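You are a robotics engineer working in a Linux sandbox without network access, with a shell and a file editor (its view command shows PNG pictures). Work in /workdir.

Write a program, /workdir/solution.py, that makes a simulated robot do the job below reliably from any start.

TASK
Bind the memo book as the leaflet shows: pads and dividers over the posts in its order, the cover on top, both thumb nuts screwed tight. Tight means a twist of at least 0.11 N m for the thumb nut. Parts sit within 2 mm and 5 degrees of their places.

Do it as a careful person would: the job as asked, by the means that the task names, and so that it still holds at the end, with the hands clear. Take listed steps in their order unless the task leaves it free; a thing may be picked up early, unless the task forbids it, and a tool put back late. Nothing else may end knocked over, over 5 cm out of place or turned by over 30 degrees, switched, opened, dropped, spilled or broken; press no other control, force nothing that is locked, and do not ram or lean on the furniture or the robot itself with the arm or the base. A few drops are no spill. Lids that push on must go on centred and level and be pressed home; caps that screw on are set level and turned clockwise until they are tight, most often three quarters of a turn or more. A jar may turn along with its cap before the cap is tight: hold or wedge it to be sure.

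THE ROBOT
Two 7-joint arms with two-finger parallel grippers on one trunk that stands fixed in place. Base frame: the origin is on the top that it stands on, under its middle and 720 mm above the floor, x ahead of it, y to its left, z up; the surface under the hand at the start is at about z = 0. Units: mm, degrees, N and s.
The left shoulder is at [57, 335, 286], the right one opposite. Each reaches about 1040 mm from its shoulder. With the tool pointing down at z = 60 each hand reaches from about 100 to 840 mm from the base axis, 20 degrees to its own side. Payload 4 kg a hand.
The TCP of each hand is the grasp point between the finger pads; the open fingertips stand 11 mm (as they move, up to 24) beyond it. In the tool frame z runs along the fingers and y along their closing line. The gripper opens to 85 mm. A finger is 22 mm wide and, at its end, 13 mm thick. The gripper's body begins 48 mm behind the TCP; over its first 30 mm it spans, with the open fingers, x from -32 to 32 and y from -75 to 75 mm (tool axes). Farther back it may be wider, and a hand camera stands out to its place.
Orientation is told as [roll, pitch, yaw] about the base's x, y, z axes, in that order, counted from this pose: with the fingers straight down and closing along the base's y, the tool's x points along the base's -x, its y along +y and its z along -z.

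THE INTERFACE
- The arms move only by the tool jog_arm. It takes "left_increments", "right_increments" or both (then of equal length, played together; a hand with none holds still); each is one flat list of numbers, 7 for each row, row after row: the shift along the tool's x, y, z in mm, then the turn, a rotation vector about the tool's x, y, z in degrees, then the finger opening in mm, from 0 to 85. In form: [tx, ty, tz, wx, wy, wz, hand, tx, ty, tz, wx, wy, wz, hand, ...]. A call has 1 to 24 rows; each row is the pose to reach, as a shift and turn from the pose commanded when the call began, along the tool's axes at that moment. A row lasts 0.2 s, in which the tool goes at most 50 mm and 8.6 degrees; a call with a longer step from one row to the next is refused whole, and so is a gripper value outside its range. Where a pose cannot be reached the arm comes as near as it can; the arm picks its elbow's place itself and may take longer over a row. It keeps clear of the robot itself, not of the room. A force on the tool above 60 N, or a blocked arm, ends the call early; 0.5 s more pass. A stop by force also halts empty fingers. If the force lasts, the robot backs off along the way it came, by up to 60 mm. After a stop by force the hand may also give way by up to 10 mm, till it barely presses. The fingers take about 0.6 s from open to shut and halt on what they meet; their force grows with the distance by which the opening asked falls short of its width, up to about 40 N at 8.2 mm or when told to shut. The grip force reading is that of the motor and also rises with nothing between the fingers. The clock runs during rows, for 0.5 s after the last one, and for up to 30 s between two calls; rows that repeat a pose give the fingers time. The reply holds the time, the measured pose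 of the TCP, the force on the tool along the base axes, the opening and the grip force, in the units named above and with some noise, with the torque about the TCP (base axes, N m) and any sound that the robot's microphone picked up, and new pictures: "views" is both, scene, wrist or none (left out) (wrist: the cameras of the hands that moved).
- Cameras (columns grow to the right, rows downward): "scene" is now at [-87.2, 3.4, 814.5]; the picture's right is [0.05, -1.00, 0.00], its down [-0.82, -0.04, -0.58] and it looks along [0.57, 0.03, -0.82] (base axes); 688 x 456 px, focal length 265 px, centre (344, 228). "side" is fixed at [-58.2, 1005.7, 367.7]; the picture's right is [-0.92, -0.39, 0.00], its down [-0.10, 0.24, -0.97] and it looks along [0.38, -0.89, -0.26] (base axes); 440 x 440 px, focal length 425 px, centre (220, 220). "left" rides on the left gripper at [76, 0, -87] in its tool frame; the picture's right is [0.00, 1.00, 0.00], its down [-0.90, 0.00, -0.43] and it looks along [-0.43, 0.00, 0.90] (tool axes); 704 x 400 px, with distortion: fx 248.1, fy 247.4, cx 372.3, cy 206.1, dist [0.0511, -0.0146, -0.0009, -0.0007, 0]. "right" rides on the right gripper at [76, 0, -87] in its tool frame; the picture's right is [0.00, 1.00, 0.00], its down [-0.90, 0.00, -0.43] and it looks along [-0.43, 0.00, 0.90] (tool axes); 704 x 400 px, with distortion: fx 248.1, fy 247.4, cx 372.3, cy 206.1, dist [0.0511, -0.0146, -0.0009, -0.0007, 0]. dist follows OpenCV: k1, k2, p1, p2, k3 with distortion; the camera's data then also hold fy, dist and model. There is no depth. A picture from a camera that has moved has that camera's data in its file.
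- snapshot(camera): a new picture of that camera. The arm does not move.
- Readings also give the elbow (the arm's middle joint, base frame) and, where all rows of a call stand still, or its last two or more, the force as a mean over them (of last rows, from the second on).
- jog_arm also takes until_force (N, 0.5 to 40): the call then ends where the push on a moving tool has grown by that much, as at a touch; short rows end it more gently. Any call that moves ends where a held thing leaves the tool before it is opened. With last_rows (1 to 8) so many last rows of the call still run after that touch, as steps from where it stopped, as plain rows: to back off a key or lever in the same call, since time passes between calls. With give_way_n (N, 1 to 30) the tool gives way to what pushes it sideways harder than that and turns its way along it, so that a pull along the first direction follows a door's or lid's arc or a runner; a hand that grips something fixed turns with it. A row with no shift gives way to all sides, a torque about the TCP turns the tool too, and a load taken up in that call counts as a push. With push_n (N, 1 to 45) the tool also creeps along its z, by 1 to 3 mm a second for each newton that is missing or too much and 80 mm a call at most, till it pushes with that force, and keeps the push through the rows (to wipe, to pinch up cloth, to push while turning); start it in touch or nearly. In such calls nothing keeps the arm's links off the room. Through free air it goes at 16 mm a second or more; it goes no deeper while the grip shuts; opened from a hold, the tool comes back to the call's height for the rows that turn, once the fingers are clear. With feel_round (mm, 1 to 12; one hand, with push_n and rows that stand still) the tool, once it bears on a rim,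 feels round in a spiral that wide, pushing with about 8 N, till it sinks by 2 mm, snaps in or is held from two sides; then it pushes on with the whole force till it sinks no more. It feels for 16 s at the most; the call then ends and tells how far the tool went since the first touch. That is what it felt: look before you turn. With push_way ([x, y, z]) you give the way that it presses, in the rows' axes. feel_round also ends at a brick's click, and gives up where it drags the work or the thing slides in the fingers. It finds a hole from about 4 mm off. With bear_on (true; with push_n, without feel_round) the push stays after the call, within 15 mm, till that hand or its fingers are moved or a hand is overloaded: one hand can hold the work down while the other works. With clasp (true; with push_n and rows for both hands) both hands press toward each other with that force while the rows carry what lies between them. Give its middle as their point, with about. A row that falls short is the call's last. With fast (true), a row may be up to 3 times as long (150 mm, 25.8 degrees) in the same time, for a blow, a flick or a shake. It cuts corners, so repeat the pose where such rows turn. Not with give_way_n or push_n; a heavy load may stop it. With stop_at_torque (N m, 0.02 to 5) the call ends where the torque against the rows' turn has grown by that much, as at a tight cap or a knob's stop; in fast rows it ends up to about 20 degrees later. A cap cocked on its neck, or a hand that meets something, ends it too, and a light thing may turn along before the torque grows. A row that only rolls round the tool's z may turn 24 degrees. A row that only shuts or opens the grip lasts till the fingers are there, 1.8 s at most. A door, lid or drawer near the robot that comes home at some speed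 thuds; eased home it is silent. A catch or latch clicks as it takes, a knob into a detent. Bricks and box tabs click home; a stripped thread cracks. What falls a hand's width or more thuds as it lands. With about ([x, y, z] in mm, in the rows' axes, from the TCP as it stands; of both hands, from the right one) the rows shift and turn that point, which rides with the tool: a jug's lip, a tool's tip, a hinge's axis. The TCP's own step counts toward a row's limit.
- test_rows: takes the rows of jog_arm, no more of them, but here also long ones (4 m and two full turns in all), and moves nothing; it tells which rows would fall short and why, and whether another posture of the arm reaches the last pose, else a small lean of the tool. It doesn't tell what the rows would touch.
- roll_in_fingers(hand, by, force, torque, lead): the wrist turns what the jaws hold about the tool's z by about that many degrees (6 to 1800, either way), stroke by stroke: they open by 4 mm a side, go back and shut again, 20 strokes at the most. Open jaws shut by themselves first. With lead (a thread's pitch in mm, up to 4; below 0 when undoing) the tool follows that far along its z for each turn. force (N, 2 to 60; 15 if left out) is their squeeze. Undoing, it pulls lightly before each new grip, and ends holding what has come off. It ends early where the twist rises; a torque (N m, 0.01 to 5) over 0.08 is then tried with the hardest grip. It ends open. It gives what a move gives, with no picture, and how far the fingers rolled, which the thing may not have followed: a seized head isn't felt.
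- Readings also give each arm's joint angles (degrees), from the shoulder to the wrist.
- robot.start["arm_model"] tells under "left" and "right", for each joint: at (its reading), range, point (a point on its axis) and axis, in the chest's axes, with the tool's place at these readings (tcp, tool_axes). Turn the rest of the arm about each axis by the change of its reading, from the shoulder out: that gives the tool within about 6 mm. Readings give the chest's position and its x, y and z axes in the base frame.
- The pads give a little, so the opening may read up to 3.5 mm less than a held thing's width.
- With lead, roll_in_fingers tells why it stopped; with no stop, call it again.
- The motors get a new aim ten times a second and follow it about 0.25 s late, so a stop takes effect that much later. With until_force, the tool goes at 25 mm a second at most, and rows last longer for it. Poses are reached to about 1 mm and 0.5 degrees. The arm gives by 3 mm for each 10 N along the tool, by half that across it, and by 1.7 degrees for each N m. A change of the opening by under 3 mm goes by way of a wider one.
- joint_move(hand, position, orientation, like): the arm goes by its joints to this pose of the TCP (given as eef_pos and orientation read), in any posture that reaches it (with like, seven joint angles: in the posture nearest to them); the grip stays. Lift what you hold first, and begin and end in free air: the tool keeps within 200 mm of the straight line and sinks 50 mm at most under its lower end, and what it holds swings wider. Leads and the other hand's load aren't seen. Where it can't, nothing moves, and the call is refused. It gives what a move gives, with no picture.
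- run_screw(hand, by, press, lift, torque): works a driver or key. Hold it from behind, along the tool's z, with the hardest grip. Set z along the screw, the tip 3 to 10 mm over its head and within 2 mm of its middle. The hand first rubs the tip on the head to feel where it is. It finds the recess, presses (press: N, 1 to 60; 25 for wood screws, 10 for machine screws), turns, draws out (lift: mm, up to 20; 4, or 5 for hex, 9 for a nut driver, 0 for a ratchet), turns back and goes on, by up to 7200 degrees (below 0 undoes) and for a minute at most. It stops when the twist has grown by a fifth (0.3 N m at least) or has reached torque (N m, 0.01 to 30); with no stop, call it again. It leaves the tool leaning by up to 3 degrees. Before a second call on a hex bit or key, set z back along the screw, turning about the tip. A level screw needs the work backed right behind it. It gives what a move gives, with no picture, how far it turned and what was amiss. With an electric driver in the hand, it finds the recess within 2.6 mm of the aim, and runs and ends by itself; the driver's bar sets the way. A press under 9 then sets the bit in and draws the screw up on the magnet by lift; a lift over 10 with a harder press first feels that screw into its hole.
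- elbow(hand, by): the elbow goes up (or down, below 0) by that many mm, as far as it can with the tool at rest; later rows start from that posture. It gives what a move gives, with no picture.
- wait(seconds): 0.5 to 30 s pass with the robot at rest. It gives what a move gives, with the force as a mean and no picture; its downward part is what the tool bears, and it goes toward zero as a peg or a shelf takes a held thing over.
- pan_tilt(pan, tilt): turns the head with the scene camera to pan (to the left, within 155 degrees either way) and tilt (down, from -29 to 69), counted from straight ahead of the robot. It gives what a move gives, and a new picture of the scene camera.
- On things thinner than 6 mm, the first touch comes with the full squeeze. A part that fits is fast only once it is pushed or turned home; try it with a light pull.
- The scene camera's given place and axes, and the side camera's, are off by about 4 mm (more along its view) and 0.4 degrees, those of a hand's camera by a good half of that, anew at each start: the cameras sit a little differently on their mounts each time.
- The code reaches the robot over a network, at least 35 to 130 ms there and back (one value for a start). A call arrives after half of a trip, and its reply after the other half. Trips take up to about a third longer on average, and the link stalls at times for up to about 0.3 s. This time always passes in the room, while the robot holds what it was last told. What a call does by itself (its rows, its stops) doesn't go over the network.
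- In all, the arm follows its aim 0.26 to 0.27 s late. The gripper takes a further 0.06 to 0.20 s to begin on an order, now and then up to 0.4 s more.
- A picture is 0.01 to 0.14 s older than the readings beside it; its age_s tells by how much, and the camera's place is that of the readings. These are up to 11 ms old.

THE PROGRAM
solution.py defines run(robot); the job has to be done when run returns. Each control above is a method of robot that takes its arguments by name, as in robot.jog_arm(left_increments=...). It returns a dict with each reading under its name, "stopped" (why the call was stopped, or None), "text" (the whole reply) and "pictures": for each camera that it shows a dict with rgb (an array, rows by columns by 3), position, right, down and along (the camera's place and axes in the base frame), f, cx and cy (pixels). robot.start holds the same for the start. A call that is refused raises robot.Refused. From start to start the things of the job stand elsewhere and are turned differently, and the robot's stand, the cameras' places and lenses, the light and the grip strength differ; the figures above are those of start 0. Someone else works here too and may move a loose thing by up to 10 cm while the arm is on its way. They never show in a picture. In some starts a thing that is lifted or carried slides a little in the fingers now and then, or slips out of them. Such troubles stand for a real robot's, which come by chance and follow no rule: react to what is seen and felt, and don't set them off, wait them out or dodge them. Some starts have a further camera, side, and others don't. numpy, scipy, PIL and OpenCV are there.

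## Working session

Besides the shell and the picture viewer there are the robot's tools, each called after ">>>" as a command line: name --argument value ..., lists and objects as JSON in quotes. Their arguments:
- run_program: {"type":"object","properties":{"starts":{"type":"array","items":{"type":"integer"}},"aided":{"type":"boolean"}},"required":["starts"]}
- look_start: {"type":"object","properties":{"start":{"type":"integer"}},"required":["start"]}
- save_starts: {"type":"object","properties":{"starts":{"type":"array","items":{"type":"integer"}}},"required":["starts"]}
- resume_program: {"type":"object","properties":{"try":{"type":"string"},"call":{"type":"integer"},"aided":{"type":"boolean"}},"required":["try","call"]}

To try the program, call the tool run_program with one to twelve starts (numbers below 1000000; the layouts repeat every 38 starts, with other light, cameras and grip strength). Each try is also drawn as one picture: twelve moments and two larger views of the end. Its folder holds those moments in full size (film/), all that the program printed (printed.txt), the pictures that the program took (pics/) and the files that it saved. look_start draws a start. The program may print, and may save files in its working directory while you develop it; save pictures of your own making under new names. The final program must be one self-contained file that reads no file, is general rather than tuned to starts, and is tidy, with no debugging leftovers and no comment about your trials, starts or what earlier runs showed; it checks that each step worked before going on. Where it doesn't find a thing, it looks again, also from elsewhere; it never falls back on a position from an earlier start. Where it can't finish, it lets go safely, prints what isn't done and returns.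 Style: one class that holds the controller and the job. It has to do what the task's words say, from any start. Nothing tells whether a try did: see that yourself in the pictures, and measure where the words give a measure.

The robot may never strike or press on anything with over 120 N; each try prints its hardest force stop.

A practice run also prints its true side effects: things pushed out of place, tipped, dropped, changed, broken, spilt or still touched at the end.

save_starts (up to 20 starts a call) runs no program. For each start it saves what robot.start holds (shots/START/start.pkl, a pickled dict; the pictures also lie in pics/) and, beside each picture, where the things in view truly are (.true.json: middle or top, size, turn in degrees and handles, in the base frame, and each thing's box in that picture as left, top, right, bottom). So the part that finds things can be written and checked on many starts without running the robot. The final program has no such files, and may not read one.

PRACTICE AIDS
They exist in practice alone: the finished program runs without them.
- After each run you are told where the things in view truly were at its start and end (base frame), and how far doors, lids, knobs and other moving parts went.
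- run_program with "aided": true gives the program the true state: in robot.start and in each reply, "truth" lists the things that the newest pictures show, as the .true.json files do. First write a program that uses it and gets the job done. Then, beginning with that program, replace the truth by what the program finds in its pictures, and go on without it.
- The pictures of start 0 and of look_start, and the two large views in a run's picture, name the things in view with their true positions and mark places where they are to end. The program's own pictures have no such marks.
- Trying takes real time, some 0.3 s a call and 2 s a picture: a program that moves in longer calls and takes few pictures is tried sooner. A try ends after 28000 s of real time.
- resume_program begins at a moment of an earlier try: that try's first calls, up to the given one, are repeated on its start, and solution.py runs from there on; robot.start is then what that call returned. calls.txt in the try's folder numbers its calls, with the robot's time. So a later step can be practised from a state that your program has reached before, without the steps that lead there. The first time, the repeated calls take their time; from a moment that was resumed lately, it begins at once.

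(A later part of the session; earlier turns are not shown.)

```bash
cd /workdir; cat dev/parts/e_find.py; cat dev/trace.py
```

```text
# -------------------------------------------------------------------------------------------------- finding things

CELL = 3.0


def plan_of(views, material, centre, radius, z, cover=()):
    """A plan of where a material is seen on a level, nearer pictures counting more, and of what is seen at all."""
    steps = np.arange(-radius, radius + 1, CELL)
    points = np.dstack([*np.meshgrid(centre[0] + steps, centre[1] + steps), np.full((len(steps),) * 2, z)])
    total, weight = np.zeros(points.shape[:2]), np.zeros(points.shape[:2])
    for view in views:
        pixels = project(view, points)
        seen = (sample(view.free, pixels, False) > 0) & ~is_hidden(view, points, cover)
        share = seen * (300 / np.linalg.norm(points - camera_pose(view)[:3, 3], axis=-1)) ** 4
        total, weight = total + share * sample(likeness(view, material), pixels), weight + share
    return SimpleNamespace(points=points, value=(total / (weight + 1e-3)).astype(np.float32), seen=weight > 2e-3)


def rectangles_on(plan, size, yaws, count, least, spacing=30.0):
    """The best places for a rectangle that is filled with a plan's material and stands out from what is round it."""
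    reach = int(np.hypot(*size[:2]) / 2 / CELL) + 4
    offsets = np.dstack(np.mgrid[-reach:reach + 1, -reach:reach + 1][::-1]) * CELL
    scores = []
    for yaw in yaws:
        beyond = (np.abs(offsets @ turn(UP * yaw)[:2, :2]) - np.array(size[:2]) / 2).max(-1)
        inside, border = ramp(beyond, 0, -4), ramp(beyond, 0, 3) * ramp(beyond, 12, 8)
        kernel = (inside / inside.sum() - 0.8 * border / border.sum()).astype(np.float32)
        scores.append(cv2.filter2D(plan.value, -1, kernel, borderType=cv2.BORDER_CONSTANT))
    best, which, found = np.max(scores, axis=0), np.argmax(scores, axis=0), []
    while len(found) < count and best.max() > least:
        cell = np.unravel_index(best.argmax(), best.shape)
        found.append(SimpleNamespace(pose=frame(plan.points[cell], turn(UP * yaws[which[cell]])), fill=float(best[cell])))
        best[np.linalg.norm(plan.points - plan.points[cell], axis=-1) < spacing] = 0
    return found


def views_of(views, point, most=3):
    """The nearest views that show a point."""
    showing = [view for view in views if sample(view.free, project(view, [[point]]), False)[0, 0]]
    return sorted(showing, key=lambda view: np.linalg.norm(camera_pose(view)[:3, 3] - point))[:most]


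def face_points(name, inset=4.0):
    length, width, height = SHEET_SIZE[name]
    return grid(np.linspace(-1, 1, 15) * (length / 2 - inset), np.linspace(-1, 1, 7) * (width / 2 - inset), [height / 2])


def seen_values(views, points, image_of, cover=()):
    """The values that the views show at those points that are not hidden from them."""
    values = []
    for view in views:
        pixels = project(view, points)[:, None]
        values.append(sample(image_of(view), pixels)[(sample(view.free, pixels, False)[:, 0] > 0)
                                                     & ~is_hidden(view, points, cover), 0])
    return np.concatenate(values)


def material_of(name):
    return "pad" if name in PADS else name


def contrast(views, pose, first, second, cover):
    """How much two patches of a sheet's face differ in colour, or None where one of them is hidden."""
    gaps = []
    for view in views:
        colours = [seen_values([view], apply(pose, patch), lambda seen: seen.image, cover) for patch in (first, second)]
        if min(len(colour) for colour in colours) > 2:
            gaps.append(np.linalg.norm(np.median(colours[0], axis=0) - np.median(colours[1], axis=0)))
    return np.mean(gaps) if gaps else None


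def judge_sheet(views, name, pose, cover=()):
    """A sheet at a pose, with a score up to 1 for how well its edges, colour, tab and label agree with the views."""
    material, top = material_of(name), [SHEET_SIZE[name][2] / 2]
    edges = support(views, SHEET_OUTLINES[name], pose, material, cover)
    face = seen_values(views, apply(pose, face_points(name)), lambda view: likeness(view, material), cover)
    score = (0.75 * edges.rim + 0.25 * edges.marks) * ramp(face.sum() / (len(face) + 3), 0.1, 0.6) * ramp(edges.in_view, 0.05, 0.5)
    label = contrast(views, pose, grid((-24, -12, 12, 24), (-1, -16), top), grid((-45, -35, 35, 45), (0, -10, -20), top), cover)
    if label is not None and name not in DIVIDERS:
        score *= 1 - 0.5 * (ramp(label, 45, 20) if name == "cover" else ramp(label, 60, 100))
    tab = grid((63, 66, 69), TAB_PLACE.get(name, TAB_PLACE["orange"]) + np.array([-4, 4]), top)
    step = contrast(views, pose, tab, tab - [14, 0, 0], cover)
    if step is not None and name != "cover":
        score *= 1 - (0.3 * ramp(step, 35, 70) if name in DIVIDERS else 0.25 * ramp(step, 18, 8))
    return SimpleNamespace(name=name, pose=pose, score=float(score))


def fit_sheet(views, name, guesses, cover=(), leeway=(12, 12, 10, 15, 8, 12), reaches=(13, 7, 4, 2.5)):
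    """The best pose of a sheet that can be reached from some guesses; its holes tell which way round it lies."""
    plain, material, fits = slab_outline(SHEET_SIZE[name]), material_of(name), []
    for guess in guesses:
        pose = fit_outline(views, plain, guess, leeway, reaches[:-1], material, cover)
        for way in (pose, pose @ HALF_TURN):
            way = fit_outline(views, SHEET_OUTLINES[name], way, leeway, reaches[-1:], material, cover)
            fits.append(judge_sheet(views, name, way, cover))
        if max(fit.score for fit in fits) > 0.87:
            break
    return max(fits, key=lambda fit: fit.score)


def leanings(pose, name):
    """Guesses at how a sheet may lie that was seen on a plan."""
    if name in DIVIDERS:
        ways = ((0, 4, 0, 0), (-14, 4, 0, 0), (14, 4, 0, 0), (0, -14, 0, 0), (0, -3, 20, 0), (0, -3, -20, 0))
    else:
        ways = ((0, -3, 0, 0), (0, 6, 0, 0), (0, 0, 25, 0), (0, 0, -25, 0), (0, -11, 0, 0), (0, 0, 0, 11), (0, 0, 0, -11))
    return [pose @ frame((x, 0, z), turn([roll, pitch, 0])) for x, z, roll, pitch in ways]


def colour_votes(views, sheet, cover=()):
    """Evidence for each name; the walls of a pad's holes keep their hue where the light bleaches its face."""
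    walls = np.vstack([np.r_[hole, 1.0] + circle(8) * radius for hole in HOLES for radius in (1.0, 2.2)])
    votes = np.zeros(len(SHEET_SIZE))
    for points, weight in ((face_points(sheet.name), 1.0), (walls, 0.5)):
        tints = seen_values(views, apply(sheet.pose, points), lambda view: view.tint, cover)
        strength = ramp(np.linalg.norm(tints, axis=1), 0.05, 0.15)
        for index, (hue, spread) in enumerate(SHEET_HUES[name] for name in SHEET_SIZE):
            votes[index] += weight * (strength * np.exp(-(wrap(heading(tints.T) - hue) / spread) ** 2)).sum() / len(points)
    return votes


def sheet_box(sheet):
    return box(sheet.pose, SHEET_SIZE[sheet.name])


def same_place(first, second):
    along = abs(first[:3, 0] @ second[:3, 0])
    return np.linalg.norm((first - second)[:2, 3]) < 22 and along > 0.93


def best_fit(sighting):
    return max(sighting.fits.values(), key=lambda fit: fit.score)


def may_be(sighting, material, pose):
    """Whether a fit may show the same sheet as a sighting; in some light a pad looks like the orange or the cover."""
    return any(same_place(fit.pose, pose) and (kind == material or {material, kind} in ({"pad", "orange"}, {"pad", "cover"}))
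               for kind, fit in sighting.fits.items())


def find_sheets(views, names, known, centre, radius, cover, skip):
    """Sightings of sheets round a place, each with its fits as the materials that it might be of and colour votes."""
    sightings = []
    for name in {material_of(name): name for name in sorted(names, key=lambda name: name in DIVIDERS)}.values():
        material = material_of(name)
        plan = plan_of(views, material, centre, radius + 60, centre[2], cover)
        plan.value[skip(plan.points)] = 0
        guesses = [[sheet.pose] for sheet in known if material_of(sheet.name) == material]
        guesses += [leanings(guess.pose, name) for guess in rectangles_on(
            plan, SHEET_SIZE[name], np.arange(0, 180, 6), 8 if name in PADS else 3, 0.05 if name in DIVIDERS else 0.15)]
        tops = [best_fit(seen) for seen in sightings if name in DIVIDERS]
        for poses in guesses:
            place, near = poses[0][:3, 3], views_of(views, poses[0][:3, 3])
            sure = [seen.fits[material] for seen in sightings if material in seen.fits and seen.fits[material].score > 0.84]
            if not near or np.linalg.norm((place - centre)[:2]) > radius * 1.42 \
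                    or any(box_distance(place * [1, 1, 0] + UP * fit.pose[2, 3], sheet_box(fit)) < 3 for fit in sure):
                continue
            above = [*cover, *(sheet_box(top) for top in tops if top.name not in DIVIDERS and top.score > 0.6
                               and not (same_place(top.pose, poses[0]) and material == "orange"))]
            fit = fit_sheet(near, name, poses, above)
            if fit.score < 0.4 or not -8 < fit.pose[2, 3] < max(centre[2], 15) + 30 or skip(fit.pose[:3, 3]):
                continue
            seen = next((seen for seen in sightings if may_be(seen, material, fit.pose)), None)
            if seen is None:
                sightings.append(SimpleNamespace(fits={material: fit}, votes=colour_votes(near, fit, above), views=views))
            elif material not in seen.fits or fit.score > seen.fits[material].score:
                seen.fits[material] = fit
    return sightings


def merge_sightings(known, sightings, views, centre, radius, cover):
    """Known sheets as new sightings confirm them; those that should show in the views but don't lose their credit."""
    merged, left = [], list(sightings)
    for sheet in known:
        rim = apply(sheet.pose, face_points(sheet.name, 0))
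        framed = len(seen_values(views, rim, lambda view: view.light, cover)) > 0.9 * len(rim) \
            and np.linalg.norm((sheet.pose[:3, 3] - centre)[:2]) < radius
        twins = [index for index, seen in enumerate(left) if may_be(seen, material_of(sheet.name), sheet.pose)]
        if twins:
            twin = left.pop(twins[0])
            better = twin if best_fit(twin).score > sheet.score - 0.25 * framed else sheet
            merged.append(SimpleNamespace(fits=better.fits, views=better.views, votes=0.6 * sheet.votes + twin.votes))
        else:
            fits = {kind: SimpleNamespace(**{**vars(fit), "score": fit.score * (0.55 if framed else 1)}) for kind, fit in sheet.fits.items()}
            merged.append(SimpleNamespace(fits=fits, views=sheet.views, votes=sheet.votes))
    return merged + left


def name_sheets(sightings, names):
    """Gives each name to the sighting that suits it best, all at once."""
    gain = np.zeros((len(sightings), len(names)))
    for (row, seen), (column, name) in itertools.product(enumerate(sightings), enumerate(names)):
        if material_of(name) in seen.fits:
            share = seen.votes[list(SHEET_SIZE).index(name)] / (seen.votes.max() + 0.15)
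            gain[row, column] = seen.fits[material_of(name)].score * (0.4 + 0.6 * share)
    sheets = {}
    for row, column in zip(*linear_sum_assignment(-gain)):
        if gain[row, column] > 0.3:
            fit = sightings[row].fits[material_of(names[column])]
            sheets[names[column]] = SimpleNamespace(**{**vars(fit), **vars(sightings[row]), "name": names[column]})
    return sheets


def fit_slab(views, size, guess, cover):
    """How well a level wooden board fits near a pose, and where; its ends are often hidden, so it is tried along its length."""
    outline, fits = slab_outline(size, spacing=7.0), []
    for x in (0, -1, 1, -2, 2):
        pose = fit_outline(views, outline, guess @ frame((x * size[0] / 16, 0, 0)), (15, 10, 0, 0, 0, 5), (14, 7, 4, 2.5), "wood", cover)
        fits.append((support(views, outline, pose, "wood", cover).rim - 0.02 * abs(x), pose))
    return max(fits, key=lambda fit: fit[0])


def find_slabs(views, size, yaw, centre, radius, count, cover):
    """Level wooden boards of a size, as fit_slab tells them."""
    plan = plan_of(views, "wood", centre, radius, size[2], cover)
    plan.value[~plan.seen] = 0.35
    guesses = [shifted(guess.pose, -UP * size[2] / 2) for guess in rectangles_on(plan, size, np.arange(-30, 31, 3) + yaw, count, 0.25, size[0] * 0.7)]
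    return [fit_slab(views_of(views, guess[:3, 3], 4) or views, size, guess, cover) for guess in guesses]


def cap_evidence(views, pose, cover):
    """Above zero where a nut's z points to its plain cap, below zero where it points to its bore."""
    def roughness(view):
        return np.hypot(*view.slopes)[..., :2].mean(-1) / (view.image[..., :2].mean(-1) + 20)

    evidence = 0.0
    for view, end in itertools.product(views, (1, -1)):
        if end * unit(camera_pose(view)[:3, 3] - pose[:3, 3]) @ pose[:3, 2] > 0.3:
            middle = np.vstack([circle(8) * radius for radius in (1.5, 3)]) + UP * end * NUT_HEIGHT / 2
            values = seen_values([view], apply(pose, middle), roughness, cover)
            evidence += end * np.clip((0.068 - values.mean()) / 0.03, -1, 1) if len(values) == len(middle) else 0
    return evidence


def fit_nut(views, pose, cover=(), reaches=(10, 5, 2.5)):
    """A nut near a pose, standing or lying as that is; its frame lies in its middle, with z toward its cap."""
    standing = tilt_of(pose[:3, 2]) < 45
    pose = fit_outline(views, NUT_OUTLINE, pose, (8, 8, 0.3, 0, 0, 0) if standing else (0.3, 8, 8, 20, 0, 0), reaches, "brass", cover)
    return SimpleNamespace(name="nut", pose=pose, standing=standing, score=support(views, NUT_OUTLINE, pose, "brass", cover).rim)


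def right_way_round(views, pose, cover):
    return pose @ frame(rotation=turn([180, 0, 0])) if cap_evidence(views, pose, cover) < -0.3 else pose


def find_nuts(views, centre, radius, cover, skip, ground):
    """Thumb nuts round a place, at about its height; ground tells the heights at which one may rest."""
    plan, nuts = plan_of(views, "brass", centre, radius, centre[2] + 10, cover), []
    plan.value[skip(plan.points)] = 0
    for guess in rectangles_on(plan, (20, 20), [0], 5, 0.12, 22):
        near, foot = views_of(views, guess.pose[:3, 3]), guess.pose[:3, 3] * [1, 1, 0]
        starts = [start for level in ground(foot) for start in (
            frame(foot + UP * (level + NUT_HEIGHT / 2)),
            *(frame(foot + UP * (level + NUT_RADIUS), turn(UP * yaw) @ turn([0, 90, 0])) for yaw in range(0, 180, 30)))]
        if near:
            nut = max((fit_nut(near, start, cover) for start in starts), key=lambda fit: fit.score + 0.05 * fit.standing)
            nut.pose, nut.score, nut.views = right_way_round(near, nut.pose, cover), nut.score * ramp(guess.fill, 0.05, 0.3), views
            nuts.append(nut)
    return [nut for nut in nuts if nut.score > 0.5]


def jig_boxes(book):
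    """The walls, the bed and the ears of the jig that holds the back cover."""
    parts = [((x * 63, 0, -2), (4, 68, 12)) for x in (-1, 1)] + [((x * 46.5, y * 32, -2), (37, 4, 12)) for x in (-1, 1) for y in (-1, 1)] \
        + [((0, 0, -5.5), (130, 68, 5)), ((0, 0, -4), (172, 22, 8))]
    return [box(book @ frame(place), size) for place, size in parts]


def book_walls(book):
    return [(pose, half - [1, 1, 0]) for pose, half in jig_boxes(book)[:6]]


def find_book(views):
    """The back cover: a plain crimson slab with two posts on it."""
    best = SimpleNamespace(score=0.0)
    for view in views:
        plan = plan_of([view], "crimson", (330, 0), 720, BOOK_FACE)
        for guess in rectangles_on(plan, (116, 54), np.arange(-120, -59, 6), 3, 0.45):
            pose = fit_outline([view], BACK_COVER, guess.pose, (10, 10, 0, 0, 0, 8), (6, 4, 2.5), "crimson")
            near = views_of(views, pose[:3, 3])
            inside = seen_values(near or [view], apply(pose, face_points("cover", 8)), lambda seen: likeness(seen, "crimson"))
            beside = seen_values([view], apply(pose, grid((-110, 0, 110), (-55, 55), [0])), lambda seen: np.linalg.norm(seen.tint, axis=-1))
            score = support([view], BACK_COVER, pose, "crimson").rim * guess.fill * inside.sum() / (len(inside) + 3) \
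                * (0.5 + 0.5 * (beside < 0.06).sum() / 6)
            if score > best.score:
                best = SimpleNamespace(pose=pose, score=score)
    return best


def calibrate_on_book(views, book, leeway):
    """The book's pose and the camera's place on its hand, from views that are shifted and turned against each other."""
    stated, posts, fits = views[0].mount, post_outline(0), []
    book = fit_outline(views, BACK_COVER, book, np.array(leeway) * 2, (24, 12), "crimson")
    book = max((book, book @ HALF_TURN), key=lambda pose: support(
        views, posts, fit_outline(views, posts, pose, (4, 4, 3, 0, 0, 2), (8, 4, 2.5))).rim)
    for depth in (0, -3.5, 3.5):
        pose, mount = book, stated @ frame((0, 0, depth))
        for outline, reaches in ((BACK_COVER, (8, 5)), (np.vstack([BACK_COVER, posts]), (4, 2.5)), (posts, (2.5, 2.5))):
            pose, mount = fit_mount(views, outline, pose, mount, leeway, reaches, book_walls(pose))
        fits.append(SimpleNamespace(book=pose, mount=mount, score=support(views, posts, pose).rim))
    return max(fits, key=lambda fit: fit.score)


# ======================= development tracing =======================
import os, re, sys, time, pickle, traceback, functools
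_log = open('log.txt', 'w', buffering=1); _depth = [0]; _views = []; _B = [None]; _truth = {}
np.set_printoptions(linewidth=200, suppress=True)
def L(*a): print(f"{_B[0].state['t']:6.1f} " + ' ' * _depth[0], *a, file=_log)
def _p(P): return f"({P[0,3]:.1f},{P[1,3]:.1f},{P[2,3]:.1f} y{heading(P[:3,0 if abs(P[2,0]) < .95 else 2]):.0f} t{tilt_of(P[:3,2]):.1f})"
def _t(P):
    y, l = yaw_and_lean(P); return f"<{P[0,3]:.1f},{P[1,3]:.1f},{P[2,3]:.1f} y{y:.0f} t{np.linalg.norm(l):.0f}>"
def _kind(n): return {'cover': 'front cover', 'nut': 'thumb nut'}.get(n) or ('punched note pad' if n in PADS else 'tab divider')
def _err(n, P):
    c = [t for t in _truth.get('now', []) if t['name'] == _kind(n)]
    if not c: return ''
    q = apply(P, [6.5 if n in DIVIDERS else 0, 0, 0]); t = min(c, key=lambda t: np.linalg.norm(q - t['centre']))
    return f" err{(q - t['centre']).round(1)}y{0 if n == 'nut' else wrap(heading(P[:3,0]) - t['yaw']):.0f}t{tilt_of(P[:3,2]) - t['tilt']:.0f}"
def _s(x):
    if isinstance(x, np.ndarray): return _t(x) if x.shape == (4, 4) else str(x.round(1)) if x.size < 8 else 'arr'
    if isinstance(x, float): return f'{x:.1f}'
    if isinstance(x, SimpleNamespace):
        if hasattr(x, 'rgb'): return 'view'
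        if hasattr(x, 'grasps'): return f"move[{x.thing.name}{_p(x.thing.pose)} s{x.thing.score:.2f} book={x.for_book} {[g.hand[0] + f'{g.cost:.1f}' for g in x.grasps]} {_s(x.push or (x.grasps[0] if x.grasps else ''))}]"
        if hasattr(x, 'bite'): return f"grasp[{x.hand[0]}{_t(x.tool)} c{x.cost:.1f} u{inverse(x.grip)[0,3]:.0f} p{level_pitch(x.grip):.0f} r{np.degrees(np.arcsin(x.grip[1,2])):.0f} o{x.opening:.0f} b{x.bite:.1f}]"
        if hasattr(x, 'shift'): return f"push[{x.hand[0]}{_t(x.tool)} c{x.cost:.1f} by{x.shift.round()} to{_p(x.result)}]"
        if hasattr(x, 'pose'): return f"{getattr(x, 'name', '')}{_p(x.pose)} s{getattr(x, 'score', 0):.2f}"
        return 'ns'
    if isinstance(x, list): return f'{len(x)}items' if x and not isinstance(x[0], str) else str(x)
    return getattr(x, '__name__', None) or str(x)
def _trace(name, enter=True, after=None, quiet=None):
    f = getattr(MemoBinder, name)
    def g(self, *a, **k):
        if enter: L(name, *[_s(x) for x in a]); _depth[0] += 1
        try: r = f(self, *a, **k)
        finally: _depth[0] -= enter
        if not (quiet and quiet(r)): L('=' + name, *([] if enter else [_s(x) for x in a]), '->', _s(r), after(self, *a) if after else '')
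        return r
    g.__name__ = name; setattr(MemoBinder, name, g)
def _hand(b, h=None, *a):
    h = h if isinstance(h, str) else b.active
    return f"{_t(b.pose(h))} F{b.force(h)} w{b.width(h)}"
def _world(b, views, place, radius):
    return ' '.join(f"{t.name}{_p(t.pose)}s{t.score:.2f}{_err(t.name, t.pose) if radius < 300 else ''}" for t in b.loose_things() + (b.boards if radius > 300 else []) if setattr(t, 'score', getattr(t, 'score', 0)) or radius > 300 or t.views is views) + (f" missing {[n for n in SHEET_SIZE if n not in b.sheets and n not in b.bound]} nuts{len(b.nuts)}" if not b.all_found() else '')
for n in ('bring', 'search', 'sweep', 'pick', 'shove', 'thread', 'set_down', 'start_nut', 'tighten', 'holds_tight', 'lies_bound'): _trace(n, quiet=lambda r: r is None)
_trace('calibrate', False, lambda b, h, l: f"{_p(b.book)} mount{b.mounts[h][:3,3].round(1)}")
_trace('read_leaflet', False, lambda b: _p(b.leaflet))
_trace('take_in', False, _world)
_trace('reach_down', False, _hand); _trace('creep', False, _hand); _trace('set_opening', False, _hand); _trace('roll', False, _hand)
_trace('still_there', False, lambda b, t, v: _err(t.name, t.pose))
_trace('still_held', False, lambda b: f"grip{b.held.grip[:3,3].round(1)} p{level_pitch(b.held.grip):.1f} r{np.degrees(np.arcsin(b.held.grip[1,2])):.1f} fit{_fit[0]:.2f}{_err(b.held.name, b.held_pose())}" if b.held else _hand(b))
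_trace('gauge_nut', False, lambda b, p: f"grip{b.held.grip[:3,3].round(1)}{_err('nut', b.held_pose())}")
_trace('slide_down', False, lambda b, s: f"bottom {b.held_bottom():.1f}")
_trace('feel_height', False); _trace('sits_on_post', False); _trace('measure_posts', False, lambda b, v: _p(b.book))
_trace('ready_for_book', False, quiet=lambda r: r)
_trace('travel', False, lambda b, h, *a: f"{_hand(b, h)} q{b.joints(h).round()}", quiet=lambda r: r)
_trace('unwind', True, lambda b, h: f"{_hand(b, h)} q{b.joints(h).round()}"); _trace('look_at', False, quiet=lambda r: r); _trace('park', False, quiet=lambda r: r)
_fit = [0]; _fh = fit_held
def fit_held(*a):
    r = _fh(*a); _fit[0] = r.score; return r
_fs = fit_sheet
def fit_sheet(*a, **k):
    r = _fs(*a, **k)
    if sys._getframe(1).f_code.co_name in ('seen_on_posts', 'still_there'): L(' fit', _s(r), _err(r.name, r.pose))
    return r
_call = MemoBinder.call
def _call2(self, control, **k):
    r = _call(self, control, **k); _truth['calls'] = _truth.get('calls', 0) + 1
    if 'push_n' in k and self.held: L('pushed', f'bottom {self.held_bottom():.1f}')
    if control == 'joint_move': L('! joint_move', k['hand'])
    if r.get('truth'): _truth['now'] = r['truth']
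    if r['stopped'] and 'changed by as much' not in r['stopped']: L('!', control, r['stopped'][:150], r['text'][:150] if r['stopped'] == 'refused' else '', r.get('fingers rolled', ''))
    for line_ in r['text'].split('\n'):
        if re.search('sound|heard|thud|click|crack|microphone', line_): L('!!', line_[:150])
    return r
MemoBinder.call = _call2
_ra = MemoBinder.robot_agrees
def _ra2(self, hand, poses):
    picked = [poses[i] for i in np.unique(np.linspace(0, len(poses) - 1, 24).round().astype(int))]
    try: t = self.robot.test_rows(**self.rows(hand, picked))["text"]
    except self.robot.Refused as e: t = 'would fall short ' + str(e)
    if 'would fall short' in t: L('disagree', _t(self.pose(hand)), _t(poses[-1]), t[:170])
    return 'would fall short' not in t
MemoBinder.robot_agrees = _ra2
_vw = MemoBinder.view
def _vw2(self, camera):
    v = _vw(self, camera); v.camera = camera
    _views.append(dict(t=self.state['t'], by=sys._getframe(1).f_code.co_name, png=cv2.imencode('.png', v.rgb)[1], truth=self.state.get('truth'),
                       held=self.held and (self.held.name, self.held.grip.copy()), book=self.book, bound=list(self.bound),
                       **{k: getattr(v, k) for k in ('lens', 'camera', 'dist', 'tool', 'mount', 'opening')}))
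    return v
MemoBinder.view = _vw2
_worlds = []; _nm = MemoBinder.next_move
def _nm2(self, wanted):
    strip = lambda t: SimpleNamespace(**{k: v for k, v in vars(t).items() if k not in ('views', 'fits')})
    _worlds.append(dict(t=self.state['t'], wanted=wanted.name, sheets={n: strip(t) for n, t in self.sheets.items()}, nuts=[strip(t) for t in self.nuts], boards=[strip(t) for t in self.boards],
                        state={k: v for k, v in self.state.items() if k not in ('pictures', 'truth')},
                        **{k: pickle.loads(pickle.dumps(getattr(self, k))) for k in ('book', 'bench', 'leaflet', 'bound', 'started', 'misses', 'mounts', 'active')}, arms={h: SimpleNamespace(**{**vars(a), 'postures': {}}) for h, a in self.arms.items()}))
    t0 = time.process_time(); r = _nm(self, wanted); L('next', _s(r), f'{time.process_time() - t0:.1f}s'); return r
MemoBinder.next_move = _nm2
def run(robot):
    t0 = time.time(); b = _B[0] = MemoBinder(robot)
    try: b.run()
    except Exception: L(traceback.format_exc()); print(traceback.format_exc()[-400:])
    finally:
        L(f"END bound {len(b.bound)} tight {len(b.tight)} real {time.time() - t0:.0f} cpu {time.process_time():.0f} pics {len(_views)} mem {__import__('resource').getrusage(0).ru_maxrss // 1000}")
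        pickle.dump((_views, _worlds), open('trace.pkl', 'wb'))
```

```bash
cd /workdir; grep -v '=travel' runs/028_start265/log.txt | awk '/bring purple/,/bring cover/' | cut -c1-260 | head -90
```

```text
 590.4  bring purple thread
 590.4   next move[blue(148.1,-155.5,24.5 y118 t0.3) s0.92 book=False ['l0.3', 'l1.3', 'r3.3', 'r3.6'] grasp[l<148.1,-155.5,42.0 y118 t0> c0.3 u0 p-0 r-0 o69 b4.7]] 4.2s
 608.8   =take_in 2items [ 148.1 -155.5   24.5] 160 -> None blue(148.5,-155.0,24.5 y118 t0.6)s0.96 err[0.5 0.  0.5]y0t1 purple(176.1,-190.0,19.3 y-78 t0.7)s0.95 err[ 0.5 -0.3  0.2]y0t1
 608.8   next move[blue(148.5,-155.0,24.5 y118 t0.6) s0.96 book=False ['l0.0', 'l1.6', 'r3.1', 'r3.9'] grasp[l<148.7,-155.0,42.0 y118 t1> c0.0 u0 p-0 r-0 o69 b4.7]] 3.1s
 608.8   pick move[blue(148.5,-155.0,24.5 y118 t0.6) s0.96 book=False ['l0.0', 'l1.6', 'r3.1', 'r3.9'] grasp[l<148.7,-155.0,42.0 y118 t1> c0.0 u0 p-0 r-0 o69 b4.7]]
 617.4     fit blue(148.1,-154.8,23.8 y118 t1.1) s0.93  err[ 0.1  0.2 -0.2]y0t1
 617.4    =still_there blue(148.4,-155.0,24.4 y118 t0.2) s0.96 view -> True  err[ 0.4 -0.   0.4]y0t0
 627.5    =creep left <148.5,-155.0,42.1 y118 t0> 3.5 10 -> True <148.3,-154.8,41.7 y118 t0> F[ 0.1 -0.4 -0.6] w69.2
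 628.5    =reach_down left <148.5,-155.0,42.1 y118 t0> 69.0 -> True <148.3,-154.8,41.7 y118 t0> F[-0.4  0.3  0. ] w69.2
 630.4    =set_opening left 47.0 -> True <148.3,-154.8,41.6 y118 t0> F[0.7 0.4 0.6] w56.0
 632.8    =creep left <148.3,-154.8,73.6 y118 t0> 15 0 -> True <149.1,-156.0,73.9 y118 t0> F[ 0.4  0.1 -1.4] w56.0
 634.2    =still_held -> True grip[ 0.6 -0.2 18.1] p0.0 r1.0 fit0.92 err[ 0.6  0.4 -0.4]y0t1
 634.2   =pick -> True 
 634.2   set_down
 638.2    =still_held -> True grip[ 0.7 -0.2 18. ] p-0.1 r0.8 fit0.91 err[ 0.1 -0.4 -0.3]y0t1
 643.2    =creep left <188.6,-17.9,19.5 y118 t0> 3 11 -> False <189.0,-19.7,22.1 y118 t0> F[0.8 0.5 0. ] w56.0
 644.4    =set_opening left 67.0 -> True <188.9,-19.6,22.1 y118 t0> F[-0.7  0.5  0.1] w67.1
 645.8   next move[purple(176.1,-190.0,19.3 y-78 t0.7) s0.95 book=True ['l0.4', 'r5.3', 'r5.4'] grasp[l<178.5,-197.6,33.8 y102 t3> c0.4 u8 p0 r2 o69 b2.9]] 10.3s
 660.2   =take_in 2items [ 176.1 -190.    19.3] 160 -> None purple(176.2,-190.0,19.7 y-78 t0.4)s0.95 err[ 0.6 -0.3  0.7]y0t0
 660.2   next move[purple(176.2,-190.0,19.7 y-78 t0.4) s0.95 book=True ['l0.5', 'r5.1', 'r5.2'] grasp[l<178.6,-197.6,34.1 y102 t3> c0.5 u8 p0 r3 o69 b2.9]] 9.7s
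 660.2   pick move[purple(176.2,-190.0,19.7 y-78 t0.4) s0.95 book=True ['l0.5', 'r5.1', 'r5.2'] grasp[l<178.6,-197.6,34.1 y102 t3> c0.5 u8 p0 r3 o69 b2.9]]
 678.3     fit purple(176.2,-189.9,19.5 y-78 t0.3) s0.93  err[ 0.6 -0.3  0.6]y0t0
 678.3    =still_there purple(176.2,-190.0,19.7 y-78 t0.3) s0.95 view -> True  err[ 0.6 -0.3  0.7]y0t0
 688.9    =creep left <178.6,-197.6,34.1 y102 t3> 3.5 10 -> True <177.8,-198.2,34.0 y102 t3> F[ 0.2  0.5 -0.4] w69.4
 689.9    =reach_down left <178.6,-197.6,34.1 y102 t3> 69.0 -> True <178.8,-197.7,33.7 y102 t3> F[0.9 0.  0.4] w69.4
 691.8    =set_opening left 47.0 -> True <178.9,-197.5,34.5 y102 t3> F[-0.4 -0.6  2.7] w55.9
 694.2    =creep left <178.9,-197.5,66.5 y102 t3> 15 0 -> True <178.5,-197.9,66.0 y102 t3> F[0.4 0.2 0.2] w55.9
 695.6    =still_held -> True grip[-8.  -0.  17.6] p-0.4 r-0.3 fit0.89 err[-0.2  0.2 -0.4]y0t0
 695.6   =pick -> True 
 695.6   thread
 698.6    ! jog_arm stopped in row 10 (left hand): the held thing left the tool; the commanded pose is now the measured one  
 698.6    =still_held -> False <287.2,172.9,94.3 y90 t0> F[-1.7 -0.5  0.3] w44.4
 698.6    lies_bound left purple
 699.9      fit purple(291.6,180.5,33.5 y-94 t6.7) s0.42  err[ 1.1 -1.   6.1]y-4t7
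 703.4      fit purple(291.0,181.5,36.2 y-90 t2.5) s0.50  err[ 1.  -0.   9.4]y0t2
 703.4     =measure_posts view -> None (290.3,180.5,8.0 y-90 t0.0)
 703.4    =lies_bound -> True 
 703.4   =thread -> True 
 703.4  bring blue thread
 703.4   next move[blue(189.4,-20.2,4.0 y118 t0.0) s0.96 book=True ['r0.6', 'l0.7', 'r0.8', 'l5.6'] grasp[r<189.4,-20.2,21.2 y118 t0> c0.6 u0 p0 r0 o69 b4.7]] 1.9s
 714.0   =take_in 2items [189.4 -20.2   4. ] 160 -> None blue(189.2,-19.7,4.6 y118 t0.5)s0.94 err[0.2 0.3 0.6]y0t1
 714.0   next move[blue(189.2,-19.7,4.6 y118 t0.5) s0.94 book=True ['r0.0', 'r0.6', 'l1.3', 'l5.8'] grasp[r<189.2,-19.7,21.2 y118 t0> c0.0 u0 p0 r0 o69 b4.7]] 1.8s
 714.0   pick move[blue(189.2,-19.7,4.6 y118 t0.5) s0.94 book=True ['r0.0', 'r0.6', 'l1.3', 'l5.8'] grasp[r<189.2,-19.7,21.2 y118 t0> c0.0 u0 p0 r0 o69 b4.7]]
 721.6     fit blue(188.9,-20.2,5.1 y118 t0.4) s0.87  err[-0.1 -0.2  1.1]y0t0
 721.6    =still_there blue(189.1,-19.8,4.6 y118 t0.3) s0.94 view -> True  err[0.1 0.2 0.6]y0t0
 731.9    =creep right <189.1,-19.8,21.2 y118 t0> 3.5 10 -> True <188.8,-19.7,21.5 y118 t0> F[-0.1 -0.3 -0.4] w69.3
 732.8    =reach_down right <189.1,-19.8,21.2 y118 t0> 69.0 -> True <188.8,-19.7,21.5 y118 t0> F[-0.1  0.2  0. ] w69.3
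 734.8    =set_opening right 47.0 -> True <188.8,-19.8,21.7 y118 t0> F[-0.2  0.1  0.1] w55.9
 737.1    =creep right <188.8,-19.8,53.7 y118 t0> 15 0 -> True <188.4,-19.5,52.6 y118 t0> F[-0.2 -0.6 -0.6] w55.9
 738.5    =still_held -> True grip[ 0.2 -0.1 17.2] p-0.0 r1.3 fit0.76 err[-0.3 -0.  -0. ]y0t1
 738.5   =pick -> True 
 738.5   thread
 744.8    =still_held -> True grip[ 0.3  0.5 16.9] p0.3 r0.5 fit0.87 err[ 0.6 -0.5  1. ]y-0t0
 750.6    =creep right <289.1,180.6,70.9 y-90 t1> 4.5 20 -> True <290.6,181.0,70.6 y-90 t0> F[ 0.   0.2 -0.7] w55.9
 752.4    =creep right <290.6,181.0,59.3 y-90 t0> 4.5 4 -> True <290.7,181.4,59.4 y-90 t1> F[-0.2 -0.2 -0.5] w55.9
 752.4    =slide_down 38.4 -> True bottom 38.5
 753.6    =set_opening right 66.9 -> True <290.7,181.4,59.4 y-90 t0> F[0.4 0.3 0. ] w66.8
 755.0    lies_bound right blue
 757.6      fit blue(290.8,181.3,42.8 y-90 t1.0) s0.90  err[-0.2  0.3  1.8]y-0t1
 757.6     =measure_posts view -> None (290.3,180.7,8.0 y-90 t0.0)
 757.6    =lies_bound -> True 
 757.6   =thread -> True 
 757.6  bring cover thread
```

```bash
cd /workdir; cat dev/pic.py; cat dev/world.py; python3 dev/pic.py 028_start265 698.6 699.9 703.4 757.6
```

```text
exec(open('/workdir/dev/world.py').read())
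run=sys.argv[1]; views,worlds=load_trace(run); ims=[]
for t in map(float,sys.argv[2:]):
    d=min(views,key=lambda d:abs(d['t']-t)); im=cv2.imdecode(d['png'],1)
    im=cv2.resize(im,(704,400)) if im.shape[1]!=704 else im
    cv2.putText(im,f"{d['t']:.0f} {d['by']}",(4,16),0,.6,(255,255,0),2); ims.append(im)
if len(ims)%2 and len(ims)>1: ims.append(ims[0]*0)
save('pic',np.vstack([np.hstack(ims[i:i+2]) for i in range(0,len(ims),2)]))
import sys,pickle,time; sys.path.insert(0,'/workdir/dev')
import glob
src=''.join(open(f).read() for f in sorted(glob.glob('/workdir/dev/parts/*.py')))
exec(compile(src,'sol','exec'))
tr=open('/workdir/dev/trace.py').read(); exec(tr[tr.index('def _p('):tr.index('def _trace(')]); _truth={}
np.set_printoptions(linewidth=200, suppress=True)
def load_trace(run): return pickle.load(open(f'/workdir/runs/{run}/trace.pkl','rb'))
def binder(w):
    b=MemoBinder.__new__(MemoBinder); vars(b).update({k:v for k,v in w.items() if k not in('t','wanted')}); b.close_views=[]; [setattr(a,'postures',{}) for a in b.arms.values()]; b.held=None; b.parking={h:b.parking_place(h) for h in HANDS}; b.opening=dict(left=85,right=85); b.last_places={}
    for t in b.loose_things(): t.views=b.close_views
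    return b
def as_view(d):
    return prepare(SimpleNamespace(rgb=cv2.imdecode(d['png'],1),**{k:d[k] for k in('lens','camera','dist','tool','mount','opening','t','by','truth','held')}))
def save(name,rgb,scale=1):
    if scale!=1: rgb=cv2.resize(rgb,None,fx=scale,fy=scale,interpolation=cv2.INTER_CUBIC)
    cv2.imwrite(f'/workdir/v/{name}.png',rgb[...,::-1] if rgb.ndim==3 else rgb)
def draw(im,view,outline,pose,col=(0,0,255),sc=1):
    for p in project(view,apply(pose,outline[:,:3])): cv2.circle(im,(int(round((p[0]*sc+(sc-1)/2)*16)),int(round((p[1]*sc+(sc-1)/2)*16))),12,col,-1,cv2.LINE_AA,4)
```

View /workdir/v/pic.png

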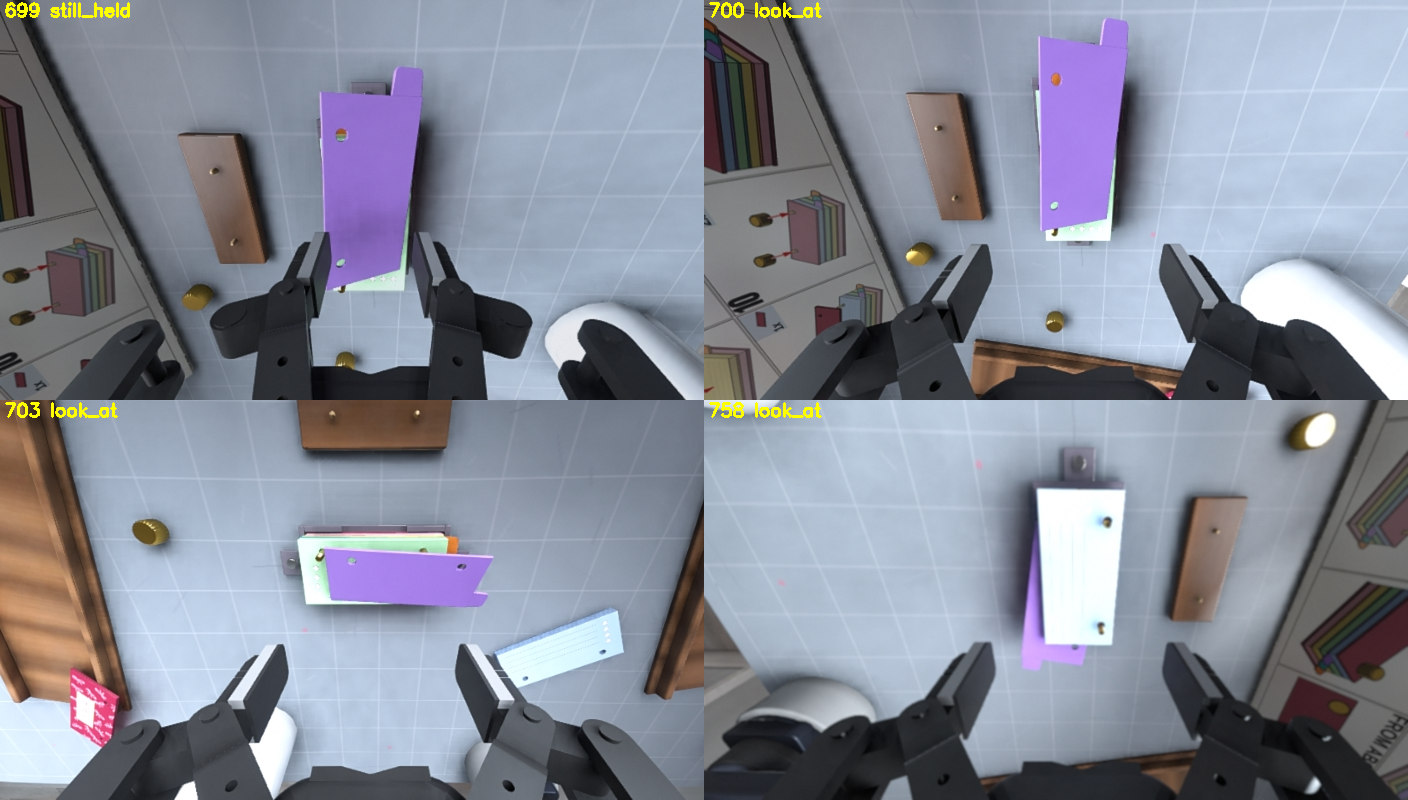

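```bash
cd /workdir; grep -v '=travel' runs/028_start236/log.txt | awk '/bring green/,0' | cut -c1-300 | head -70
```

```text
 358.5  bring green thread
 358.5   next move[green(112.7,125.0,15.8 y-113 t28.4) s0.94 book=True ['r6.8', 'r8.0', 'l10.6'] grasp[r<109.6,117.6,20.8 y-113 t0> c6.8 u8 p-0 r-28 o66 b4.7]] 5.7s
 368.4   =take_in 2items [112.7 125.   15.8] 160 -> None green(113.0,125.8,17.1 y-113 t28.0)s0.94 err[-0.   0.8  0.1]y0t0
 368.4   next move[green(113.0,125.8,17.1 y-113 t28.0) s0.94 book=False [] push[r<77.2,150.6,25.0 y-23 t0> c3.4 by[ 27. -23.   0.] to(135.7,106.2,16.9 y-112 t12.0)]] 11.3s
 368.4   shove green(113.0,125.8,17.1 y-113 t28.0) s0.94 push[r<77.2,150.6,25.0 y-23 t0> c3.4 by[ 27. -23.   0.] to(135.7,106.2,16.9 y-112 t12.0)]
 387.1     fit green(112.9,125.4,16.8 y-113 t27.7) s0.92  err[-0.1  0.4 -0.2]y0t-0
 387.1    =still_there green(113.0,125.7,17.0 y-113 t28.0) s0.94 view -> True  err[-0.   0.7  0. ]y0t0
 395.1    =creep right <77.2,150.6,25.0 y-23 t0> 3.5 10 -> True <76.9,150.5,25.6 y-23 t0> F[0.  0.2 0.3] w0.3
 396.2    =reach_down right <77.2,150.6,25.0 y-23 t0> 0 -> True <77.0,150.3,25.6 y-23 t0> F[ 0.  -0.2 -0.1] w0.3
 398.6    =creep right <103.5,127.5,25.6 y-23 t0> 6 0 -> True <103.5,128.2,25.1 y-23 t0> F[-1.   0.4  0.1] w0.3
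 401.4   next move[green(135.7,106.2,16.9 y-112 t12.0) s0.94 book=True ['r0.4', 'l0.9', 'l0.9', 'r2.7'] grasp[r<134.9,102.7,33.9 y-112 t12> c0.4 u0 p-0 r0 o69 b4.7]] 3.1s
 411.1   =take_in 2items [135.7 106.2  16.9] 160 -> None 
 411.1   next move[green(113.0,125.8,17.1 y-113 t28.0) s0.52 book=True ['r6.7', 'r7.6', 'l10.6'] grasp[r<109.9,118.4,20.8 y-113 t0> c6.7 u8 p-0 r-28 o66 b4.7]] 5.3s
 428.8   =take_in 2items [113.  125.8  17.1] 160 -> None  missing ['green'] nuts2
 428.8   search green
 438.3    =take_in 2items [113.  125.8   0. ] 220 -> None nut(336.3,38.8,7.6 y0 t0.0)s0.82 err[-1.7 -0.2 -0.4]y0t0 missing ['green'] nuts2
 453.4    =take_in 2items [113.  125.8   0. ] 220 -> None  missing ['green'] nuts2
 453.4    sweep <lambda>
 468.3     =take_in 2items [ 140.  -189.9    0. ] 220 -> None purple(205.2,-441.7,21.3 y-89 t0.3)s0.96 err[0.3 1.8 2.3]y-0t0 nut(236.9,-242.4,7.2 y0 t0.0)s0.76 err[-0.1 -0.4 -0.8]y0t0 missing ['green'] nuts2
 477.6     unwind right
 488.9      ! joint_move right
 488.9     =unwind -> None <331.0,-499.7,170.1 y148 t0> F[0.2 0.  0.7] w85.2 q[-19.  13.  16. 122.  -4.  46.   5.]
 493.8     =take_in 2items [ 330.  -229.9    0. ] 220 -> None nut(236.5,-242.6,7.3 y0 t0.0)s0.87 err[-0.5 -0.6 -0.7]y0t0 missing ['green'] nuts2
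 502.1     =take_in 2items [ 580.  -449.9    0. ] 220 -> None blue(473.4,-507.3,19.1 y60 t13.2)s0.92 err[ 0.4 -0.3  0.1]y0t0 missing ['green'] nuts2
 509.8     =take_in 2items [ 350.  -479.9    0. ] 220 -> None blue(473.4,-506.9,18.8 y60 t13.3)s0.91 err[ 0.4  0.1 -0.2]y0t0 purple(204.9,-443.5,19.9 y-89 t0.5)s0.96 err[-0. -0.  1.]y-0t1 missing ['green'] nuts2
 517.6     =take_in 2items [ 120.  -459.9    0. ] 220 -> None purple(205.1,-443.1,18.8 y-89 t0.2)s0.97 err[ 0.2  0.4 -0.2]y-0t0 nut(236.7,-243.2,7.5 y-0 t0.0)s0.85 err[-0.3 -1.2 -0.5]y0t0 missing ['green'] nuts2
 543.1     =take_in 2items [140.  -49.9   0. ] 220 -> None nut(236.6,-242.0,7.3 y0 t0.0)s0.89 err[-0.4  0.  -0.7]y0t0 nut(337.9,38.8,7.5 y0 t0.0)s0.85 err[-0.1 -0.2 -0.5]y0t0 missing ['green'] nuts2
 553.1     =take_in 2items [330.   -9.9   0. ] 220 -> None nut(337.3,38.7,6.9 y-0 t0.0)s0.80 err[-0.7 -0.3 -1.1]y0t0 missing ['green'] nuts2
 566.4     =take_in 2items [580.  210.1   0. ] 220 -> None cover(492.5,174.8,11.4 y-138 t19.7)s0.91 err[ 0.5 -0.2 -0.6]y-0t-0 missing ['green'] nuts2
 575.0     =take_in 2items [350.  240.1   0. ] 220 -> None cover(498.1,175.3,6.7 y-137 t18.7)s0.94 err[ 6.1  0.3 -5.3]y1t-1 nut(337.7,39.5,7.1 y-0 t0.0)s0.84 err[-0.3  0.5 -0.9]y0t0 missing ['green'] nuts2
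 594.2     =take_in 2items [120.  220.1   0. ] 220 -> None  missing ['green'] nuts2
 594.2  unwind right
 612.1  =unwind -> None <331.4,-500.1,169.8 y148 t0> F[ 0.2 -0.9 -0.6] w85.2 q[-46.  14. -16. 121.   5.  46.  -5.]
 616.2  END bound 4 tight 0 real 1158 cpu 218 pics 74 mem 479
```

```bash
cd /workdir; grep -v '=travel' runs/028_start246/log.txt | awk '/bring purple/,0' | cut -c1-300 | tail -42; grep -c '=travel' runs/028_start246/log.txt
```

```text
 670.2     =take_in 2items [580.  510.2   0. ] 220 -> None cover(543.1,488.1,5.9 y136 t2.6)s0.94 err[0.1 0.1 0.9]y0t-0 missing ['purple'] nuts2
 677.7     unwind left
 686.8      ! joint_move left
 686.8     =unwind -> None <282.1,560.5,170.1 y-134 t0> F[ 0.1 -0.3 -0.1] w85.1 q[-31.  13.  19. 121.  -6.  47.   7.]
 690.4     =take_in 2items [350.  540.2   0. ] 220 -> None  missing ['purple'] nuts2
 699.0     =take_in 2items [120.  520.2   0. ] 220 -> None  missing ['purple'] nuts2
 709.8     =take_in 2items [140.  110.2   0. ] 220 -> None nut(214.4,83.5,7.1 y-0 t0.0)s0.84 err[-0.6  0.5 -0.9]y0t0 nut(244.9,11.1,7.3 y-0 t0.0)s0.83 err[-0.1  1.1 -0.7]y0t0 missing ['purple'] nuts2
 717.7     =take_in 2items [330.   70.2   0. ] 220 -> None purple(125.4,-109.2,19.3 y-100 t0.8)s0.88 err[0.3 0.4 0.3]y0t1 nut(245.3,10.7,7.3 y0 t0.0)s0.93 err[ 0.3  0.7 -0.7]y0t0 nut(214.6,83.1,7.6 y0 t0.0)s0.92 err[-0.4  0.1 -0.4]y0t0
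 717.7   next move[purple(125.4,-109.2,19.3 y-100 t0.8) s0.88 book=True ['l0.7', 'l1.6', 'r1.8', 'r8.2'] grasp[l<124.9,-117.3,34.3 y80 t3> c0.7 u8 p0 r2 o69 b2.9]] 5.1s
 736.0   =take_in 2items [ 125.4 -109.2   19.3] 160 -> None nut(245.8,10.6,7.5 y0 t0.0)s0.78 err[ 0.8  0.6 -0.5]y0t0
 736.0   next move[purple(125.4,-109.2,19.3 y-100 t0.8) s0.48 book=True ['l0.4', 'l1.9', 'r1.9', 'r8.1'] grasp[l<124.9,-117.3,34.3 y80 t3> c0.4 u8 p0 r2 o69 b2.9]] 3.4s
 753.4   =take_in 2items [ 125.4 -109.2   19.3] 160 -> None nut(245.2,9.7,7.7 y-0 t0.0)s0.88 err[ 0.2 -0.3 -0.3]y0t0 missing ['purple'] nuts2
 753.4   search purple
 762.6    =take_in 2items [ 125.4 -109.2    0. ] 220 -> None purple(125.5,-109.2,19.2 y-100 t1.6)s0.91 err[0.4 0.4 0.2]y0t2 nut(214.7,82.7,7.4 y-0 t0.0)s0.90 err[-0.3 -0.3 -0.6]y0t0 nut(245.3,10.3,7.1 y0 t0.0)s0.90 err[ 0.3  0.3 -0.9]y0t0
 762.6   next move[purple(125.5,-109.2,19.2 y-100 t1.6) s0.91 book=True ['l0.7', 'l1.6', 'r1.9', 'r8.1'] grasp[l<125.1,-117.3,34.6 y80 t4> c0.7 u8 p-0 r3 o69 b2.9]] 3.8s
 776.2   =take_in 2items [ 125.5 -109.2   19.2] 160 -> None 
 776.2   next move[purple(125.5,-109.2,19.2 y-100 t1.6) s0.50 book=True ['l0.8', 'l1.4', 'r1.9', 'r8.1'] grasp[l<125.1,-117.3,34.6 y80 t4> c0.8 u8 p-0 r3 o69 b2.9]] 4.2s
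 796.4   =take_in 2items [ 125.5 -109.2   19.2] 160 -> None nut(244.6,10.5,7.6 y-0 t0.0)s0.88 err[-0.4  0.5 -0.4]y0t0 missing ['purple'] nuts2
 796.4   search purple
 807.4    =take_in 2items [ 125.5 -109.2    0. ] 220 -> None nut(214.2,82.9,7.8 y0 t0.0)s0.87 err[-0.8 -0.1 -0.2]y0t0 nut(245.2,10.7,7.8 y0 t0.0)s0.87 err[ 0.2  0.7 -0.2]y0t0 missing ['purple'] nuts2
 817.3    =take_in 2items [ 125.5 -109.2    0. ] 220 -> None nut(214.8,83.2,7.4 y0 t0.0)s0.90 err[-0.2  0.2 -0.6]y0t0 nut(246.0,10.3,7.5 y-0 t0.0)s0.85 err[ 1.   0.3 -0.5]y0t0 missing ['purple'] nuts2
 817.3    sweep <lambda>
 833.2     =take_in 2items [140.  250.2   0. ] 220 -> None  missing ['purple'] nuts2
 844.6     unwind left
 852.3      ! joint_move left
 852.3     =unwind -> None <281.8,560.5,170.1 y-134 t0> F[-0.2  0.7 -0.2] w85.1 q[-31.  13.  18. 122.  -5.  47.   7.]
 855.9     =take_in 2items [330.  290.2   0. ] 220 -> None nut(214.3,82.3,7.5 y-0 t0.0)s0.88 err[-0.7 -0.7 -0.5]y0t0 missing ['purple'] nuts2
 864.9     =take_in 2items [580.  510.2   0. ] 220 -> None cover(542.6,488.1,4.9 y136 t2.7)s0.94 err[-0.4  0.1 -0.1]y0t-0 missing ['purple'] nuts2
 873.6     =take_in 2items [350.  540.2   0. ] 220 -> None  missing ['purple'] nuts2
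 882.0     =take_in 2items [120.  520.2   0. ] 220 -> None  missing ['purple'] nuts2
 902.8     =take_in 2items [140.  110.2   0. ] 220 -> None purple(125.9,-109.1,18.4 y-100 t0.3)s0.95 err[ 0.7  0.5 -0.6]y-0t0 nut(245.3,10.7,7.4 y-0 t0.0)s0.82 err[ 0.3  0.7 -0.6]y0t0 nut(215.2,83.0,7.4 y-0 t0.0)s0.82 err[ 0.2 -0.  -0.6]y0t0
 902.8   next move[purple(125.9,-109.1,18.4 y-100 t0.3) s0.95 book=True ['l0.7', 'l1.5', 'r1.8'] grasp[l<125.1,-117.1,33.8 y80 t2> c0.7 u8 p0 r2 o69 b2.9]] 2.9s
 920.5   =take_in 2items [ 125.9 -109.1   18.4] 160 -> None nut(245.6,10.4,7.5 y0 t0.0)s0.83 err[ 0.6  0.4 -0.5]y0t0
 920.5   next move[purple(125.9,-109.1,18.4 y-100 t0.3) s0.52 book=True ['l0.4', 'r1.6', 'l1.8'] grasp[l<125.1,-117.1,33.8 y80 t2> c0.4 u8 p0 r2 o69 b2.9]] 3.1s
 936.3   =take_in 2items [ 125.9 -109.1   18.4] 160 -> None nut(245.3,10.0,7.3 y-0 t0.0)s0.85 err[ 0.3  0.  -0.7]y0t0 missing ['purple'] nuts2
 936.3   search purple
 947.2    =take_in 2items [ 125.9 -109.1    0. ] 220 -> None purple(125.5,-108.9,19.4 y-100 t0.9)s0.88 err[0.3 0.7 0.4]y0t1 nut(214.7,82.9,7.5 y-0 t0.0)s0.92 err[-0.3 -0.1 -0.5]y0t0 nut(245.3,10.6,7.3 y-0 t0.0)s0.90 err[ 0.3  0.6 -0.7]y0t0
 947.2   next move[purple(125.5,-108.9,19.4 y-100 t0.9) s0.88 book=True ['l0.6', 'r1.6', 'l1.6', 'r8.4'] grasp[l<124.9,-117.0,34.4 y80 t3> c0.6 u8 p-0 r3 o69 b2.9]] 5.5s
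 963.8   =take_in 2items [ 125.5 -108.9   19.4] 160 -> None 
 963.8   next move[purple(125.5,-108.9,19.4 y-100 t0.9) s0.49 book=True ['l0.8', 'l1.5', 'r1.6', 'r8.4'] grasp[l<124.9,-117.0,34.4 y80 t3> c0.8 u8 p-0 r3 o69 b2.9]] 5.7s
 988.6   =take_in 2items [ 125.5 -108.9   19.4] 160 -> None nut(244.9,10.6,7.7 y-0 t0.0)s0.87 err[-0.1  0.6 -0.3]y0t0 missing ['purple'] nuts2
1005.3  END bound 5 tight 0 real 1760 cpu 427 pics 123 mem 442
2
```

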